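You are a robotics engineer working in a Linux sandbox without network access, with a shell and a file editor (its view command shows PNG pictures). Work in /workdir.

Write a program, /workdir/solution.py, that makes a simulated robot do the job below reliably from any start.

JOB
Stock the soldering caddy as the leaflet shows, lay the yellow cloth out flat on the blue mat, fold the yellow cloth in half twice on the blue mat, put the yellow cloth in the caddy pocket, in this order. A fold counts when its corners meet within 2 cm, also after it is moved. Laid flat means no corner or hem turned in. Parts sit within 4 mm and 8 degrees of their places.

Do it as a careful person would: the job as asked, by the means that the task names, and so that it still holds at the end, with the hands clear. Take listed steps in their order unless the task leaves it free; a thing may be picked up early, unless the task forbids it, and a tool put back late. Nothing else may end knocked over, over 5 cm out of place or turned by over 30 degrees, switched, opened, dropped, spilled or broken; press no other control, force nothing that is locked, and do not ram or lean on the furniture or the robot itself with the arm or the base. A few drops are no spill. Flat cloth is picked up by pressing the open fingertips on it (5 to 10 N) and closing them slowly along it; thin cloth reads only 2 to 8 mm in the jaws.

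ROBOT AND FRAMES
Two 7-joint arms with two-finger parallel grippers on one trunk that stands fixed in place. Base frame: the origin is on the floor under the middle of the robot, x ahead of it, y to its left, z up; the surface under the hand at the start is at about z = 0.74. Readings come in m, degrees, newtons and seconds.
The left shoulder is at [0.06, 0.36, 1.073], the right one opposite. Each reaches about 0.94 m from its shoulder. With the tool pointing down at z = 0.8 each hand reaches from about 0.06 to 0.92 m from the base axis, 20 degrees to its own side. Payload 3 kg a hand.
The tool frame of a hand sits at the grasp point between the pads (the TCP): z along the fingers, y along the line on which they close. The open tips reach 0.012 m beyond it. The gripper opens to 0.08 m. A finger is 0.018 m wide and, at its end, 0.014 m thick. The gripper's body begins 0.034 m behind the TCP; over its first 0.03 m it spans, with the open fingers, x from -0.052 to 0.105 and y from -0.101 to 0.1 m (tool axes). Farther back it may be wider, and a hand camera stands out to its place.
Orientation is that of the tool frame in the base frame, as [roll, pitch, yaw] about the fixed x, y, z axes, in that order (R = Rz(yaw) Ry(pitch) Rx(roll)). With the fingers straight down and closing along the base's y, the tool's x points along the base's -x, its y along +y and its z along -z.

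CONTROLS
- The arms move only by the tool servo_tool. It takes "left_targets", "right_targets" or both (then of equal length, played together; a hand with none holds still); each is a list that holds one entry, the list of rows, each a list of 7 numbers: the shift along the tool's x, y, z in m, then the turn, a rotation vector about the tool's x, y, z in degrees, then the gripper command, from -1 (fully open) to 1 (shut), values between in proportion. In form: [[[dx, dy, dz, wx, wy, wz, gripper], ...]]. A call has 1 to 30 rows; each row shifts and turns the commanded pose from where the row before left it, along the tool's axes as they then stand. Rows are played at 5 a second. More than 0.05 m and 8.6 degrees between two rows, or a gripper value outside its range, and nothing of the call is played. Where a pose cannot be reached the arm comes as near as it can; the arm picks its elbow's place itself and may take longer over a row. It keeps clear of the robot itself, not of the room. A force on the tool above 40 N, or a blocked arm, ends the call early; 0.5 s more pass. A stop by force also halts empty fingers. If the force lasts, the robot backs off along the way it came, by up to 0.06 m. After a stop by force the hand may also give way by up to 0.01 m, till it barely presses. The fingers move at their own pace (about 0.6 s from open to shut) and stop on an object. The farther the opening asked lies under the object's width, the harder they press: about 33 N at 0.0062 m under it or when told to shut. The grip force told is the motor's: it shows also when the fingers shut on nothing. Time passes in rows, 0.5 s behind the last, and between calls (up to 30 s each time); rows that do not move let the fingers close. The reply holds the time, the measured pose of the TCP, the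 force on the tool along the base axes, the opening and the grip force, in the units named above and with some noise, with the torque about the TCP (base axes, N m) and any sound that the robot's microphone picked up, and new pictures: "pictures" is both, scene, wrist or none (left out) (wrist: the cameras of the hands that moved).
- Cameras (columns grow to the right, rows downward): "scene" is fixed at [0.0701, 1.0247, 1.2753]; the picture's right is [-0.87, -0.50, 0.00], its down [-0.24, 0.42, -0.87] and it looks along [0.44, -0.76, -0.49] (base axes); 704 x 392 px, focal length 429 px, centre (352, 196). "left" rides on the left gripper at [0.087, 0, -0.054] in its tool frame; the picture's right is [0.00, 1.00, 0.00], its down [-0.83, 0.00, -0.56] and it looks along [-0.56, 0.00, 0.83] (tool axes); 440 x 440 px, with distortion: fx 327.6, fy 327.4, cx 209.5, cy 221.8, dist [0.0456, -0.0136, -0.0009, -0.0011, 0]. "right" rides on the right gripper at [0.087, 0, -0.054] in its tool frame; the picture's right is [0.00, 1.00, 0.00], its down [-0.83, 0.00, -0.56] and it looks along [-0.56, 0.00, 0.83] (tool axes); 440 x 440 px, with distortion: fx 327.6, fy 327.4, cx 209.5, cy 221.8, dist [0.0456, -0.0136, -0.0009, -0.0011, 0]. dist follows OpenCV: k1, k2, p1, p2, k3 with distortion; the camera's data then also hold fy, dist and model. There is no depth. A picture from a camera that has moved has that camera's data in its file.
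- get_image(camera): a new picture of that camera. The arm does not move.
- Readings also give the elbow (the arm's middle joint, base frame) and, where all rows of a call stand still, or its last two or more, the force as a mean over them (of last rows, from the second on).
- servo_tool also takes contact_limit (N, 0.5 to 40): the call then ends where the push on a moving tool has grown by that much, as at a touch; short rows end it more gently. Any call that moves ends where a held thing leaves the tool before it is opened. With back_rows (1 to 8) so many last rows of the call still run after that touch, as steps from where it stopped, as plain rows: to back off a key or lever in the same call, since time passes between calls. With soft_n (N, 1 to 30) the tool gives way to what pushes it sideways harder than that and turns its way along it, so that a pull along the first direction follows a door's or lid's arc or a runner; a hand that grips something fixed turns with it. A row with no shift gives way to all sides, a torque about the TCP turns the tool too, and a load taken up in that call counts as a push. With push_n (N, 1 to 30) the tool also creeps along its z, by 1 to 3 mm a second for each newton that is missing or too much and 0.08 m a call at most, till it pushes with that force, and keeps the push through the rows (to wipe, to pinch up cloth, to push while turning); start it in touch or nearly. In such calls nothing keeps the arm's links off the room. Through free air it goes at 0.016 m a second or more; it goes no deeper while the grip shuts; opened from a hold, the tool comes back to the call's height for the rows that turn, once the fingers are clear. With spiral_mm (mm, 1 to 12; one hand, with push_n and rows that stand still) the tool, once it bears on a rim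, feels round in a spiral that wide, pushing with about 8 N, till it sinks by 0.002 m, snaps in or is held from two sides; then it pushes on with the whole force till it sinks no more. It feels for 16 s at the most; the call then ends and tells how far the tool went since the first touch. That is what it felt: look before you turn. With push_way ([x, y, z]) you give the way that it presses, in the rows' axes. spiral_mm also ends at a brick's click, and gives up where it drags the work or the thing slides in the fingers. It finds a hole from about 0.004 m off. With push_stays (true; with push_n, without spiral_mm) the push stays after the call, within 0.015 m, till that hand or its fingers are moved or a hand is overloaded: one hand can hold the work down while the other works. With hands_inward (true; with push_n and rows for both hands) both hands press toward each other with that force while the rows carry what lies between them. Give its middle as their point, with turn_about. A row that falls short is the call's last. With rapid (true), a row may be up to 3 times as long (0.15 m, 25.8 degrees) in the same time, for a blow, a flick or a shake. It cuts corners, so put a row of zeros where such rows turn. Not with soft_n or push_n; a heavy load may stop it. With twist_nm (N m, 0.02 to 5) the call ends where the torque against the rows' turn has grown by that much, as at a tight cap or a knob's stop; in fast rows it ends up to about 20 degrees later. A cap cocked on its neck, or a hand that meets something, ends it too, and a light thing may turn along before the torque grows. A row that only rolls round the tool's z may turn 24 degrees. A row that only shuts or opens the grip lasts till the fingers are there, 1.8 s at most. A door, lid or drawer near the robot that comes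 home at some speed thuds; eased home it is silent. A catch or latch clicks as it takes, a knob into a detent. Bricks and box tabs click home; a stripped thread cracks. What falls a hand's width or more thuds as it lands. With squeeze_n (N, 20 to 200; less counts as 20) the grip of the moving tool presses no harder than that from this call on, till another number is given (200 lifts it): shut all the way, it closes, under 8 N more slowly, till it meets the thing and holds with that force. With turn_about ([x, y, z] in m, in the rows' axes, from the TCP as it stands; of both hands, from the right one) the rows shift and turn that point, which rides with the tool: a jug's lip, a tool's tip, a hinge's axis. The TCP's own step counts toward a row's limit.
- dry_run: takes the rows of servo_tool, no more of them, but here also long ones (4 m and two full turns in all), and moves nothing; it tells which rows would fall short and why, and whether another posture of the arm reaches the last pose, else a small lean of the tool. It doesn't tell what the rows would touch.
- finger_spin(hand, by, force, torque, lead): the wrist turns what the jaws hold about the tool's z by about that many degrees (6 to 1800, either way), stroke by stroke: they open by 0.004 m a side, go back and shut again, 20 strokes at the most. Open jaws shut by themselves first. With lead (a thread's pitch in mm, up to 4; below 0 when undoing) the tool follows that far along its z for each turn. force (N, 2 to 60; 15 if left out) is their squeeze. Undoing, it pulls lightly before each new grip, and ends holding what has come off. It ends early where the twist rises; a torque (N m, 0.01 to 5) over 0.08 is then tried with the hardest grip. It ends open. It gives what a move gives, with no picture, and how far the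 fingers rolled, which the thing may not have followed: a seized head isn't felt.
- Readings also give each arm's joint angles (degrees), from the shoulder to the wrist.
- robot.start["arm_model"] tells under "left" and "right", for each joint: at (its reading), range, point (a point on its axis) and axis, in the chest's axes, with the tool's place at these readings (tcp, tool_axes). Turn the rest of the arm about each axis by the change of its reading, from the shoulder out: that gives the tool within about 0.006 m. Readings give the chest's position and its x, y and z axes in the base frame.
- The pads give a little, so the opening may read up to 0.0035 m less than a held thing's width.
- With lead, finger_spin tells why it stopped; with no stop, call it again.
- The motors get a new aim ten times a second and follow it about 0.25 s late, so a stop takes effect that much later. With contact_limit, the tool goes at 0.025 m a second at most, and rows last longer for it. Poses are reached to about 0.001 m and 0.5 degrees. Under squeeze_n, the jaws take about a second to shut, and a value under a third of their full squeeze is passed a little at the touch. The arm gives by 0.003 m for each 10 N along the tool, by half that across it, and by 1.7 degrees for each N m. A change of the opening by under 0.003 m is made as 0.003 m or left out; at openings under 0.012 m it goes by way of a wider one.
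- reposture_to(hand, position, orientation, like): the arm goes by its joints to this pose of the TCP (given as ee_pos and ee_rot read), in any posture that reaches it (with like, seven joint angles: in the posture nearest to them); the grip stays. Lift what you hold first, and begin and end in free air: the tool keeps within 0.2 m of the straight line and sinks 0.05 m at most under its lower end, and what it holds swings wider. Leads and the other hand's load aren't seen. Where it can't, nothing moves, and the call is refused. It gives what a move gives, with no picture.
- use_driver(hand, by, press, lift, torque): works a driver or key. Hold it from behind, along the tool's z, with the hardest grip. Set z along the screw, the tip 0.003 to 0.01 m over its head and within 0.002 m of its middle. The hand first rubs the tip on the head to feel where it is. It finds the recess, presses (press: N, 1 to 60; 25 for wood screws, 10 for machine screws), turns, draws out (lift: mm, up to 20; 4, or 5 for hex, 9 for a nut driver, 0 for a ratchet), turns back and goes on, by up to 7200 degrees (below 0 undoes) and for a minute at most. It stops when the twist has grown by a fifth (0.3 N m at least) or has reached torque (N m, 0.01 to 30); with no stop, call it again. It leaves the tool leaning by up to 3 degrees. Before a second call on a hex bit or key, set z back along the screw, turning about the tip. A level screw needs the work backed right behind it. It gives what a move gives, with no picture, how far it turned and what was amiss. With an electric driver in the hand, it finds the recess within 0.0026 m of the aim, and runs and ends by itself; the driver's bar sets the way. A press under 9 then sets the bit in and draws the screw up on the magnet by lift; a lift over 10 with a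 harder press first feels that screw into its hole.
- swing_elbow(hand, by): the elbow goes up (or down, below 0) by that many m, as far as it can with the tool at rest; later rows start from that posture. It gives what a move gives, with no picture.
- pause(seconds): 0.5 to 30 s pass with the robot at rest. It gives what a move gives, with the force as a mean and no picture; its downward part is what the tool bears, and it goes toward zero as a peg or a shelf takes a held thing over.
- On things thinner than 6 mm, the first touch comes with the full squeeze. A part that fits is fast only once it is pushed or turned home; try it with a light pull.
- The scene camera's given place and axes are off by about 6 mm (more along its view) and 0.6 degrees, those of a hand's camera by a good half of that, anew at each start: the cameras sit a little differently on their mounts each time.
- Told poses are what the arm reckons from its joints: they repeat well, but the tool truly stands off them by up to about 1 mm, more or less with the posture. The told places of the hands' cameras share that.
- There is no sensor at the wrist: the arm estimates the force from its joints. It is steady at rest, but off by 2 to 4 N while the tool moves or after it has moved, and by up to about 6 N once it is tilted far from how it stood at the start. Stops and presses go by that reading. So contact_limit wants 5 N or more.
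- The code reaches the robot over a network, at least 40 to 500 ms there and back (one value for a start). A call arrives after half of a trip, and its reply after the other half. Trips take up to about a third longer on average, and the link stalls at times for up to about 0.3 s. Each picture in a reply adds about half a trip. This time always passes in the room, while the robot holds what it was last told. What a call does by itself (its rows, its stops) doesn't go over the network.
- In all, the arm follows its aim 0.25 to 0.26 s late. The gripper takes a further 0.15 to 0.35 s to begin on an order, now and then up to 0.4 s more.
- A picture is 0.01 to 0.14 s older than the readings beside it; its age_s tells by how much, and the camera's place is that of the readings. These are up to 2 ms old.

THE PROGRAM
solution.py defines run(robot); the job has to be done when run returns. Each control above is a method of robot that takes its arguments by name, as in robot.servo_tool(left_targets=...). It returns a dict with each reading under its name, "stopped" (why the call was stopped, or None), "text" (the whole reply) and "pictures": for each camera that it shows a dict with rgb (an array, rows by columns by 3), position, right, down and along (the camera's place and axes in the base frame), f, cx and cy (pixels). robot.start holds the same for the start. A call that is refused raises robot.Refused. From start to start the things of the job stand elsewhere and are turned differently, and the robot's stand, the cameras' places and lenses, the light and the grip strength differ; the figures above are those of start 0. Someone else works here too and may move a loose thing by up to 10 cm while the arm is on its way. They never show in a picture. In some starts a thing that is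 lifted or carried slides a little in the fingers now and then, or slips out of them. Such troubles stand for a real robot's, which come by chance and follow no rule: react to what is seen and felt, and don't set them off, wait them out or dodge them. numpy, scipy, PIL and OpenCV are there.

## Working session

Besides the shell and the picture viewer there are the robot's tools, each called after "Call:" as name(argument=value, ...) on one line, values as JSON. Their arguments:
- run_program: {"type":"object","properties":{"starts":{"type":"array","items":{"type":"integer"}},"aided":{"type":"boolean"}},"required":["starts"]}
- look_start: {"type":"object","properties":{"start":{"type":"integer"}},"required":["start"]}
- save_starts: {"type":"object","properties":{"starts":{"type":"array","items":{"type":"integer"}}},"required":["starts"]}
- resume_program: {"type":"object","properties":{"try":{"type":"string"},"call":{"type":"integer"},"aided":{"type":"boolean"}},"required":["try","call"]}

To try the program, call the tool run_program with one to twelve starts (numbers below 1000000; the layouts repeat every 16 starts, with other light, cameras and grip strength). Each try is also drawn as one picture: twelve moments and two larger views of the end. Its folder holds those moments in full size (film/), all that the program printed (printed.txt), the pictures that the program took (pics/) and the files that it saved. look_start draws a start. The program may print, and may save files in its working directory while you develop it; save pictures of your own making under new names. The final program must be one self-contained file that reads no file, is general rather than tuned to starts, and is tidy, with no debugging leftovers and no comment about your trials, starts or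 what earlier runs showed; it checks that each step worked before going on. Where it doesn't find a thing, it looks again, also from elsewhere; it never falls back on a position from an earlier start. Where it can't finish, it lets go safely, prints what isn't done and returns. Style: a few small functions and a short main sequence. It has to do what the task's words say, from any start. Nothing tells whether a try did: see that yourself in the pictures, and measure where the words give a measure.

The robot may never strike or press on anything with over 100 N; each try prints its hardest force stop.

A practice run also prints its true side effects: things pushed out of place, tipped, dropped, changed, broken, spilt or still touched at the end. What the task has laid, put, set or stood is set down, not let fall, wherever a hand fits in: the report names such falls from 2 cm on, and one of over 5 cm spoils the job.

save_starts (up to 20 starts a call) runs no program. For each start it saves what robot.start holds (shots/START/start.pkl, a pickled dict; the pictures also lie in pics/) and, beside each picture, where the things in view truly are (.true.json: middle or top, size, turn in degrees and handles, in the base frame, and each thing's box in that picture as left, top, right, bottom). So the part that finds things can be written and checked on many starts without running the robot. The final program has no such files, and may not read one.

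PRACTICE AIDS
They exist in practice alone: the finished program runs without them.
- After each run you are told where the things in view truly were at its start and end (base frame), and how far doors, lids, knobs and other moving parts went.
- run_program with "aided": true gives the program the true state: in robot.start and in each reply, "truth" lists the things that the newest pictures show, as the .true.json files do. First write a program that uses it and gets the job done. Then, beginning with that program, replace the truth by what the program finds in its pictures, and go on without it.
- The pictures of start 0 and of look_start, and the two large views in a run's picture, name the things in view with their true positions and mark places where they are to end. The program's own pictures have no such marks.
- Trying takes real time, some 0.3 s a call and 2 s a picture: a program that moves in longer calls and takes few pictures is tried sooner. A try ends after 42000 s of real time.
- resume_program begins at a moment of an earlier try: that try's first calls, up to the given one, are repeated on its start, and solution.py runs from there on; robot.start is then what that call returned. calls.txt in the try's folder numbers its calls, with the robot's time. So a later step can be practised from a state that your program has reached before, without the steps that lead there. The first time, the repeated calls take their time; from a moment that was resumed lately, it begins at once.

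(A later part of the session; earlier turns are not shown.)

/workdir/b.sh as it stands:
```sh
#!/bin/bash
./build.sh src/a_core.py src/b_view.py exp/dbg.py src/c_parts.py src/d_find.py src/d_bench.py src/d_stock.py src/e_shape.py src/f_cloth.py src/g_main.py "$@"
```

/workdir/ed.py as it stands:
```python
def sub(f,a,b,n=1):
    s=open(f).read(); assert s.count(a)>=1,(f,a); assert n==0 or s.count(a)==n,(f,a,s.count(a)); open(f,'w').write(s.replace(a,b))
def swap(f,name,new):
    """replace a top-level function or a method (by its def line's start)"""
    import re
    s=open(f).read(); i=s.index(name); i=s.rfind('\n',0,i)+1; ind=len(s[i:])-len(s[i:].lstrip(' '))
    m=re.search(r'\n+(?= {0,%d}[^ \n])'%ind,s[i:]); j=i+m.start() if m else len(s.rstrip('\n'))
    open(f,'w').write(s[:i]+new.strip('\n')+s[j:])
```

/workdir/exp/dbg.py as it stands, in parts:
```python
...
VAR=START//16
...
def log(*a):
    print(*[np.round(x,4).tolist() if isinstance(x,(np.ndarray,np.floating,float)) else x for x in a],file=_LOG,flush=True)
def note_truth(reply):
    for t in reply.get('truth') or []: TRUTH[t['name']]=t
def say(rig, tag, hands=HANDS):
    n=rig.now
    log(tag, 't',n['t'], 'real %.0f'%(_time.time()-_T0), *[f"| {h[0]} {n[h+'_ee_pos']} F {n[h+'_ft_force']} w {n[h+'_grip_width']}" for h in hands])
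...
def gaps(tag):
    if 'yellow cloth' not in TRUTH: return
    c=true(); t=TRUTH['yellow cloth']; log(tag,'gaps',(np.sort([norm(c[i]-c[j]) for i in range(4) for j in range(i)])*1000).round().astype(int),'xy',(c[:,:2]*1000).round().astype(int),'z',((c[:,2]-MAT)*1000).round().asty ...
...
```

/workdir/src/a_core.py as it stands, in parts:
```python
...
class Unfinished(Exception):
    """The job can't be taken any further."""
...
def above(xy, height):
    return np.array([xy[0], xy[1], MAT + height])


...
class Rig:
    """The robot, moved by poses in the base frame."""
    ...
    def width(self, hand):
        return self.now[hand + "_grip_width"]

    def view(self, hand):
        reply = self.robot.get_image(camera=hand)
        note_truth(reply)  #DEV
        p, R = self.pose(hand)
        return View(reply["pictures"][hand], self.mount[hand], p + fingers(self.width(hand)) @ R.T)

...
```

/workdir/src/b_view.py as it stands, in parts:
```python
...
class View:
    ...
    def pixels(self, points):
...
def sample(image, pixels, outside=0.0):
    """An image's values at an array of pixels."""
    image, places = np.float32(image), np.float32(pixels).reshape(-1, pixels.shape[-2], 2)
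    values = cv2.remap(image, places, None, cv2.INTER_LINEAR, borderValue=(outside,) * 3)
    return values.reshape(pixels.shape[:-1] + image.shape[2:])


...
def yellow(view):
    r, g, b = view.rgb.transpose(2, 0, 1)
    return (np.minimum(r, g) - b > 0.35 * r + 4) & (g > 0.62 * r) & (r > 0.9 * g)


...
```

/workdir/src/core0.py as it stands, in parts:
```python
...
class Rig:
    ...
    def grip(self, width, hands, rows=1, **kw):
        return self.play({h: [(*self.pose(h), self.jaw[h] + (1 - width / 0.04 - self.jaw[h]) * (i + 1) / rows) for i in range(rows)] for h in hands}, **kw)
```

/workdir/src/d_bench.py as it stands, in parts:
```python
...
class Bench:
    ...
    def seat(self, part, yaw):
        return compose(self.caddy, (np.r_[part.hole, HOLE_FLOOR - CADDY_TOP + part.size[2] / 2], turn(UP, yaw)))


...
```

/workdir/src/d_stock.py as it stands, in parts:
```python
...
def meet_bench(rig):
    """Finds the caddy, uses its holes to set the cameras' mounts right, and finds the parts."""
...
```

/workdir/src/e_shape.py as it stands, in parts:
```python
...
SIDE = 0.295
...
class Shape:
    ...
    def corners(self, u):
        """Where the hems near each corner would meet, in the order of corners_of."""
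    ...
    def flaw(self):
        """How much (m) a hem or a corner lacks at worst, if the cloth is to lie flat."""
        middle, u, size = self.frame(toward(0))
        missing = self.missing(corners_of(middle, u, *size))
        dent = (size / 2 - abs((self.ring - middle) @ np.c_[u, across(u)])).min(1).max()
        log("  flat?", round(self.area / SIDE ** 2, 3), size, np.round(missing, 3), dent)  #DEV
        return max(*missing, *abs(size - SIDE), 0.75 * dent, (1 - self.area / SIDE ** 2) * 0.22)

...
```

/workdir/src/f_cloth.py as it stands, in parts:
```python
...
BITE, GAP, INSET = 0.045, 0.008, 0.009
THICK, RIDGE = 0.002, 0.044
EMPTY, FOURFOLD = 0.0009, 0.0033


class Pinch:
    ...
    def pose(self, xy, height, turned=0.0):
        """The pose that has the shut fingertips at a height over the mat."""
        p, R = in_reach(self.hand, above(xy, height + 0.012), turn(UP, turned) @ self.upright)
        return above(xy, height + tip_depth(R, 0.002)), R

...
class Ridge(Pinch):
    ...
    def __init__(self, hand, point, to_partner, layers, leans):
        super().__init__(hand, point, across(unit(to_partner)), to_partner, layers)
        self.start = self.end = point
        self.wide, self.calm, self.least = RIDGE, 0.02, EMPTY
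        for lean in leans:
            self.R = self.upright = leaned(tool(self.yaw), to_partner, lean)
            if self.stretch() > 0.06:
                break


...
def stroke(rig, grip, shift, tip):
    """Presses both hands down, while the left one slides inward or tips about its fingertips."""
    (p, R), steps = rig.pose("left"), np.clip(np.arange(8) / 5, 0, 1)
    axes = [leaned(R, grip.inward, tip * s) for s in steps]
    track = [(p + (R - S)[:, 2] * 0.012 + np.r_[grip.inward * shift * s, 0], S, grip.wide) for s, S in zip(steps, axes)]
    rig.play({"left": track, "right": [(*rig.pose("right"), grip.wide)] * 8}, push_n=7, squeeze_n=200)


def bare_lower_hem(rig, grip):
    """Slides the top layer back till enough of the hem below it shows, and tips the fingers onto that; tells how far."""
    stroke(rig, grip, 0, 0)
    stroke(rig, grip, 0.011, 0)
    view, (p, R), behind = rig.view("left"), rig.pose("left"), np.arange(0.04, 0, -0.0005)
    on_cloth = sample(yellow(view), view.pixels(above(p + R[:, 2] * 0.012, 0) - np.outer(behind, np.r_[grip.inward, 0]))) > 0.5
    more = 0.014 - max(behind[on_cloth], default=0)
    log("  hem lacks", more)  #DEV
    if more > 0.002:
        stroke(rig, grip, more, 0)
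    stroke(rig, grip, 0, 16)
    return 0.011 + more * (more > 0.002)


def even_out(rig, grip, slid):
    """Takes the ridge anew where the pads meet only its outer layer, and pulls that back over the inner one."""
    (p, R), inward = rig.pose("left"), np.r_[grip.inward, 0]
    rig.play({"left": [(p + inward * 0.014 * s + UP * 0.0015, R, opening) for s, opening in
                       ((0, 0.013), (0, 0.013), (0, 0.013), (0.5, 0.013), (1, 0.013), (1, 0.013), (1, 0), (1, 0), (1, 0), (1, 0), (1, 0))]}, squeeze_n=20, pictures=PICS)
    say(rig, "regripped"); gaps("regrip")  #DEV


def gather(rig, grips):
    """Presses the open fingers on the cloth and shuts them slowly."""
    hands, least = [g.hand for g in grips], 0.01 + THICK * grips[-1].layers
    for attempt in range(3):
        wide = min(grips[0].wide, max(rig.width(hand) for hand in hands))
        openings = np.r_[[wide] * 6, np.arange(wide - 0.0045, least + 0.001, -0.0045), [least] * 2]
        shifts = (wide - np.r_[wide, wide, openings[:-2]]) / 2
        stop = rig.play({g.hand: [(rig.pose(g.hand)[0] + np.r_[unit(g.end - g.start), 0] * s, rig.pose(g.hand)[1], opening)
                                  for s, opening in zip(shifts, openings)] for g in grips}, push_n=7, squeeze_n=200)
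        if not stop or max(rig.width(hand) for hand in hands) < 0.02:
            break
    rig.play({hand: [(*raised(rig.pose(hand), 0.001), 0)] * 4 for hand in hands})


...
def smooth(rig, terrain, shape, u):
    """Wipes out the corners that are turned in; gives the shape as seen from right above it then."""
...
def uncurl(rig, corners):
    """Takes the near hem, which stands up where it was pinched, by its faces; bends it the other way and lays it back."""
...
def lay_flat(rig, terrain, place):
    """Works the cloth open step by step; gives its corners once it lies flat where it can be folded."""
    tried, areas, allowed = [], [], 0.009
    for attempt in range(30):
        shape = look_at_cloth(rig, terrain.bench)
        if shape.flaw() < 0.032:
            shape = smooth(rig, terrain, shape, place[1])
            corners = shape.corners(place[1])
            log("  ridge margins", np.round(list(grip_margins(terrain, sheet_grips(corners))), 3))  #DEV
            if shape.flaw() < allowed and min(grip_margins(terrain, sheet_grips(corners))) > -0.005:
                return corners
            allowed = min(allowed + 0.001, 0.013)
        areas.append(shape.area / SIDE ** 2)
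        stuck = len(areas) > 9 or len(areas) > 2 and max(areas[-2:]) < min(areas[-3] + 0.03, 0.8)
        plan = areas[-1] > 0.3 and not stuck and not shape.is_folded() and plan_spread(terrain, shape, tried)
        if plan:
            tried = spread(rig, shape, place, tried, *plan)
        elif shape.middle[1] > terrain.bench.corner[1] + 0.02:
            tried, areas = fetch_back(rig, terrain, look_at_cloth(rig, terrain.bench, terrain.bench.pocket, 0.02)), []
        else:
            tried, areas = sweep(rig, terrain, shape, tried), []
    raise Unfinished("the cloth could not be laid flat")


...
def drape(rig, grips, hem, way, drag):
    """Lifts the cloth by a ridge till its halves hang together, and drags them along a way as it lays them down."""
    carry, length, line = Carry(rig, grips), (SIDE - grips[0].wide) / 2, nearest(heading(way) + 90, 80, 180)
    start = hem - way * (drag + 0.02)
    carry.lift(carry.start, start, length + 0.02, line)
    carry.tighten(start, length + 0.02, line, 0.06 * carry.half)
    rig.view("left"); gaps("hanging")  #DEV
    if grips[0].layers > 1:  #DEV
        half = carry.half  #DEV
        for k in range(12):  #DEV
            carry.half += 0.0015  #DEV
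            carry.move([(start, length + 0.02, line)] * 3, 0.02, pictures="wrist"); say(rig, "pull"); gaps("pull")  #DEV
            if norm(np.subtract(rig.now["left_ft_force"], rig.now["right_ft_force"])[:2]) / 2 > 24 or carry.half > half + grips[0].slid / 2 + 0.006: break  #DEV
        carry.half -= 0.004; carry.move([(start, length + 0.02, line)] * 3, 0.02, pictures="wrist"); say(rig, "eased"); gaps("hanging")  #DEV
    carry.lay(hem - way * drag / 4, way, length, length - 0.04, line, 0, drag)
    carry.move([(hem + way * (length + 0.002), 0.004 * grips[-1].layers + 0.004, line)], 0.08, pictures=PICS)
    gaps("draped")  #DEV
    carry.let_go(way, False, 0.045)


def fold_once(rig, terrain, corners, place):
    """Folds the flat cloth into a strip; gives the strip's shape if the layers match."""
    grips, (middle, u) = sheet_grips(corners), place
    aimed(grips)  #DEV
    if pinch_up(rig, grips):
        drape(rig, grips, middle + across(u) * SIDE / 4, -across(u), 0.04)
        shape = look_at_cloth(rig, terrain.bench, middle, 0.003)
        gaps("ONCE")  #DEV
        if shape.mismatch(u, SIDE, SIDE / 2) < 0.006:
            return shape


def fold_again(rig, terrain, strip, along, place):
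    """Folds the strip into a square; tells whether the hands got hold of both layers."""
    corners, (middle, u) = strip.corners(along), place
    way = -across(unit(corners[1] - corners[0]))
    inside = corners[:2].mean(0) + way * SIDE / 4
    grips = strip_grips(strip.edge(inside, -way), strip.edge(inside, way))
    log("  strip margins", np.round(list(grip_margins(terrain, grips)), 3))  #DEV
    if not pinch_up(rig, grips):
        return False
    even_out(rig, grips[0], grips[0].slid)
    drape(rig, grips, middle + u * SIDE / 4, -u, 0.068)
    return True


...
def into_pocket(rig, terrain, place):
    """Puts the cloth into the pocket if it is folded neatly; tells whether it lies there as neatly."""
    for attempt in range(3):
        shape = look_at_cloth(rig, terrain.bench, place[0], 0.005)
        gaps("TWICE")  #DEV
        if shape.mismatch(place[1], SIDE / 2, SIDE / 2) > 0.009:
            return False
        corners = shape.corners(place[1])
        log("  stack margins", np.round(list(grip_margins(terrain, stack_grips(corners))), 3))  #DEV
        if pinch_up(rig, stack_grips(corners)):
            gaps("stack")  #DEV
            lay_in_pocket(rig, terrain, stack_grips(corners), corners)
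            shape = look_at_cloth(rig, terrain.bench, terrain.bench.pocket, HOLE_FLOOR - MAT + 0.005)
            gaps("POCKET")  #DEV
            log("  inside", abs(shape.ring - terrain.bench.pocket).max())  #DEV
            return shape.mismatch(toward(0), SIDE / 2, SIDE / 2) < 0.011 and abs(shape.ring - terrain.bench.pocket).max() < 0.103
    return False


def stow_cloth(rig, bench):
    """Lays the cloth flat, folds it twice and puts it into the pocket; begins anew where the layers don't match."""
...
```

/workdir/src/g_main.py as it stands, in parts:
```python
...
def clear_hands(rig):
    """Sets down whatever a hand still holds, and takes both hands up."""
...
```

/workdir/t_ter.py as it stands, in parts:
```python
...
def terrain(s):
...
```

View /workdir/v/m.png

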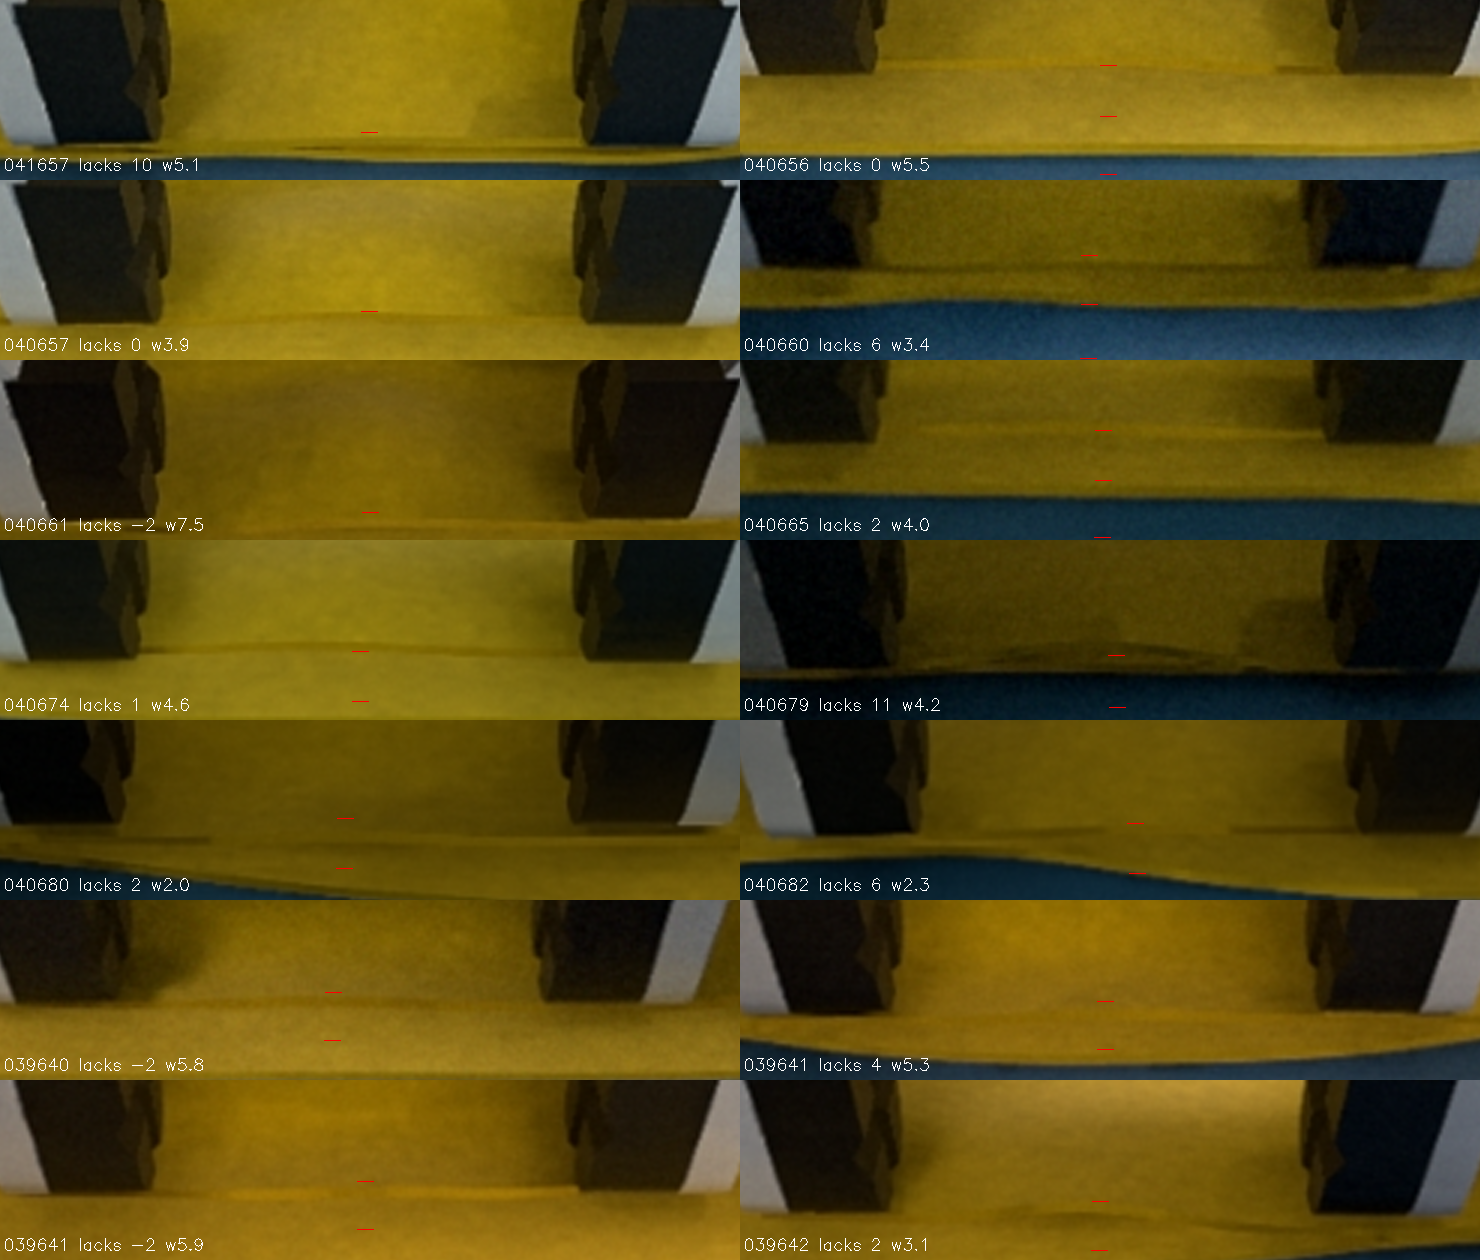

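```bash
cd /workdir && cat > /tmp/ed3.py <<'E'
from ed import *
f='src/f_cloth.py'
swap(f,'def bare_lower_hem(','''
def hem_shown(rig, grip):
    """How far the cloth reaches out behind the middles of the left fingertips, at the one where it is least."""
    view, (p, R), behind = rig.view("left"), rig.pose("left"), np.arange(0.04, 0, -0.0005)
    tips = [above(p + R @ [0, side * 0.029, 0.012], 0) for side in (1, -1)]
    on_cloth = [sample(yellow(view), view.pixels(tip - np.outer(behind, np.r_[grip.inward, 0]))) > 0.5 for tip in tips]
    return min(max(behind[seen], default=0) for seen in on_cloth)


def bare_lower_hem(rig, grip):
    """Slides the top layer back till enough of the hem below it shows, and tips the fingers onto that; tells how far."""
    slid, more = 0.0, 0.01
    stroke(rig, grip, 0, 0)
    while more > 0.002 and slid < 0.024:
        stroke(rig, grip, more, 0)
        slid, more = slid + more, min(0.0125 - hem_shown(rig, grip), 0.007)
        log("  hem lacks", more)  #DEV
    stroke(rig, grip, 0, 16)
    return slid
''')
sub(f,'''        gather(rig, grips)
        for g in grips:
            if rig.width(g.hand) < EMPTY and''','''        gather(rig, grips)
        if isinstance(grips[0], HemRidge) and SLIP:
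            say(rig, "first grip")  #DEV
            even_out(rig, grips[0], grips[0].slid)
        for g in grips:
            if rig.width(g.hand) < min(g.least, TWOFOLD) and''')
sub(f,'''    even_out(rig, grips[0], grips[0].slid)
    drape(''','''    drape(''')
sub(f,'EMPTY, FOURFOLD = 0.0009, 0.0033','EMPTY, TWOFOLD, FOURFOLD = 0.0009, 0.0018, 0.0033')
sub(f,'self.wide, self.calm, self.least = RIDGE, 0.02, EMPTY','self.wide, self.calm, self.least = RIDGE, 0.02, TWOFOLD')
sub(f,'if grips[0].layers > 1:  #DEV','if grips[0].layers > 1 and SLIP:  #DEV')
sub(f,'''    rig.view("left"); gaps("hanging")  #DEV
''','''    gaps("hanging")  #DEV
''')
sub(f,'''            shape = smooth(rig, terrain, shape, place[1])
''','''            shape = smooth(rig, terrain, shape, place[1])
        if shape.flaw() < allowed + 0.003:
            uncurl(rig, shape.corners(place[1]))
            shape = look_at_cloth(rig, terrain.bench, shape.middle)
''')
sub(f,'< 0.006:\n            return shape','< ONCE_OFF:\n            return shape')
sub(f,'SIDE / 2, SIDE / 2) > 0.009:','SIDE / 2, SIDE / 2) > TWICE_OFF:')
sub(f,'THICK, RIDGE = 0.002, 0.044\n','THICK, RIDGE = 0.002, 0.044\nONCE_OFF, TWICE_OFF = 0.006, 0.009\n')
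E
python3 /tmp/ed3.py; cat > exp/e26.py <<'E'
PICS='none'; T_CLOTH=720; LIMIT=[1e9]; SLIP=VAR%2; ONCE_OFF,TWICE_OFF=.008,.02
_look,_flat=look_at_cloth,lay_flat
def look_at_cloth(rig,bench,middle=None,height=.002):
    if middle is None and rig.now['t']>LIMIT[0]: raise Unfinished('time')
    return _look(rig,bench,middle,height)
def lay_flat(*a):
    global PICS
    PICS='none'; r=_flat(*a); PICS='wrist'; return r
def run(robot):
    import traceback
    rig=Rig(robot); note_truth(robot.start); bench=meet_bench(rig)
    log('SETUP',START,(bench.caddy[0].round(4).tolist(),rig.mount['left'].round(4).tolist(),rig.mount['right'].round(4).tolist()))
    for p in bench.parts: p.pose=bench.seat(p,90)
    _look(rig,bench); LIMIT[0]=rig.now['t']+T_CLOTH
    try: stow_cloth(rig,bench); print('done',rig.now['t'])
    except Unfinished as why: print('UNFINISHED',why); clear_hands(rig)
    except Exception: log(traceback.format_exc()); print('CRASH'); clear_hands(rig)
    say(rig,'END')
E
sed -n '/^def lay_flat/,/^    raise/p' src/f_cloth.py; cat t_smoke.py; grep -rn "pictures=\"none\"\|pictures='none'\|PICS='none'\|PICS=None" exp/*.py src/*.py | head -3
```

```text
def lay_flat(rig, terrain, place):
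    """Works the cloth open step by step; gives its corners once it lies flat where it can be folded."""
    tried, areas, allowed = [], [], 0.009
    for attempt in range(30):
        shape = look_at_cloth(rig, terrain.bench)
        if shape.flaw() < 0.032:
            shape = smooth(rig, terrain, shape, place[1])
        if shape.flaw() < allowed + 0.003:
            uncurl(rig, shape.corners(place[1]))
            shape = look_at_cloth(rig, terrain.bench, shape.middle)
            corners = shape.corners(place[1])
            log("  ridge margins", np.round(list(grip_margins(terrain, sheet_grips(corners))), 3))  #DEV
            if shape.flaw() < allowed and min(grip_margins(terrain, sheet_grips(corners))) > -0.005:
                return corners
            allowed = min(allowed + 0.001, 0.013)
        areas.append(shape.area / SIDE ** 2)
        stuck = len(areas) > 9 or len(areas) > 2 and max(areas[-2:]) < min(areas[-3] + 0.03, 0.8)
        plan = areas[-1] > 0.3 and not stuck and not shape.is_folded() and plan_spread(terrain, shape, tried)
        if plan:
            tried = spread(rig, shape, place, tried, *plan)
        elif shape.middle[1] > terrain.bench.corner[1] + 0.02:
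            tried, areas = fetch_back(rig, terrain, look_at_cloth(rig, terrain.bench, terrain.bench.pocket, 0.02)), []
        else:
            tried, areas = sweep(rig, terrain, shape, tried), []
    raise Unfinished("the cloth could not be laid flat")
# smoke test of the cloth chain with a synthetic cloth
from fake import *
L=int(sys.argv[1]); S.SAME=L%2
T=start_truth(L); bc=T['caddy board']['centre']; c=(np.array([bc[0],bc[1]+.035,.772]),np.eye(3)); C=np.array(bc[:2])-[.185,.25]
W={'poly':C+[.2,-.2]+np.array([[0,.06],[.07,0],[.02,-.08],[-.06,-.03]]) if L%2 else S.corners_of(C+[.2,-.2],S.toward(40),.15,.15)}
def setc(poly,own): W['poly']=poly; S.TRUTH['yellow cloth']={'own_corners':np.c_[own,[.745]*4].tolist(),'lies_open':1,'top_z':.75}
class F(Fake):
    def get_image(s,camera):
        p=np.array(s.n[camera+'_ee_pos']); R=Ro.from_euler('xyz',s.n[camera+'_ee_rot'],degrees=True).as_matrix()
        d=dict(position=p+R@S.LENS,right=R@[0,1,0],down=R@[-.829,0,-.559],along=R@[-.559,0,.829],f=327.,cx=215.,cy=220.,rgb=np.zeros((440,440,3),np.uint8)+np.uint8([60,100,140]))
        v=S.View(d,np.zeros(6)); cv2.fillPoly(d['rgb'],[np.int32(v.pixels(np.c_[W['poly'],[.744]*len(W['poly'])])*16)],(220,180,10),shift=4); cv2.fillPoly(d['rgb'],[np.int32(v.pixels(np.array([[C[0]+.41,C[1]+y,.74] for y in (-.12,.3)]+[[C[0]+.7,C[1]+y,.74] for y in (.3,-.12)])))],(220,220,220))
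        return {'pictures':{camera:d}}
r=F(L,[]); del r.start['truth']; r.n.pop('truth'); setc(W['poly'],W['poly'])
def mb(rig):
    b=S.Bench(c,S.leaflet_parts(),[rig.view('left')]); b.grey=np.array([90.,90,90])
    fc=S.fit_caddy; S.set_right_camera(rig,b.parts,c); rig.mount['right']*=0; return b
S.meet_bench=mb
def st(rig,b):
    for p in b.parts: p.pose=b.seat(p,90)
S.stock=st; S.T_CLOTH=1500
def wrap(name,after,before=None):
    f=getattr(S,name)
    def g(*a):
        if before: before(*a)
        x=f(*a); after(*a); return x
    setattr(S,name,g)
wrap('sweep',lambda *a: setc(C+[.2,-.2]+np.array([[.1,.14],[.1,-.14],[-.1,-.05],[-.12,.14]]),W['poly']))
wrap('spread',lambda rig,sh,place,*a: setc(*[S.corners_of(*place[0],.295,.295)]*2))
def draped(rig,grips,hem,way,*a):
    if grips[-1].layers==1: u=S.across(way); k=S.corners_of(hem+way*.07,u,.295,.145)
    else: k=S.corners_of(hem+way*.07,way,.146,.146)
    setc(k,k)
N=[0]
def pk(rig,t,g,c):
    N[0]+=1; k=S.corners_of(t.bench.pocket,S.toward(2),.147+.03*(N[0]==1),.147); setc(k,k)
wrap('lay_in_pocket',pk)
wrap('fetch_back',lambda *a: setc(C+[.2,-.2]+np.array([[.1,.14],[.1,-.14],[-.1,-.05],[-.12,.14]]),W['poly']))
W['ord']=[0,1,2,3]
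wrap('drape',draped)
S.run(r); print(r.calls,r.n['t']); print('\n'.join(l[:170] for l in open('/tmp/off/log.txt').read().split('\n') if 'state' not in l and 'gaps' not in l and 'close' not in l and 'flat?' not in l)[-3000:])
exp/e26.py:1:PICS='none'; T_CLOTH=720; LIMIT=[1e9]; SLIP=VAR%2; ONCE_OFF,TWICE_OFF=.008,.02
exp/e26.py:8:    PICS='none'; r=_flat(*a); PICS='wrist'; return r
src/core0.py:61:    def play(self, tracks, pictures="none", **options):
```

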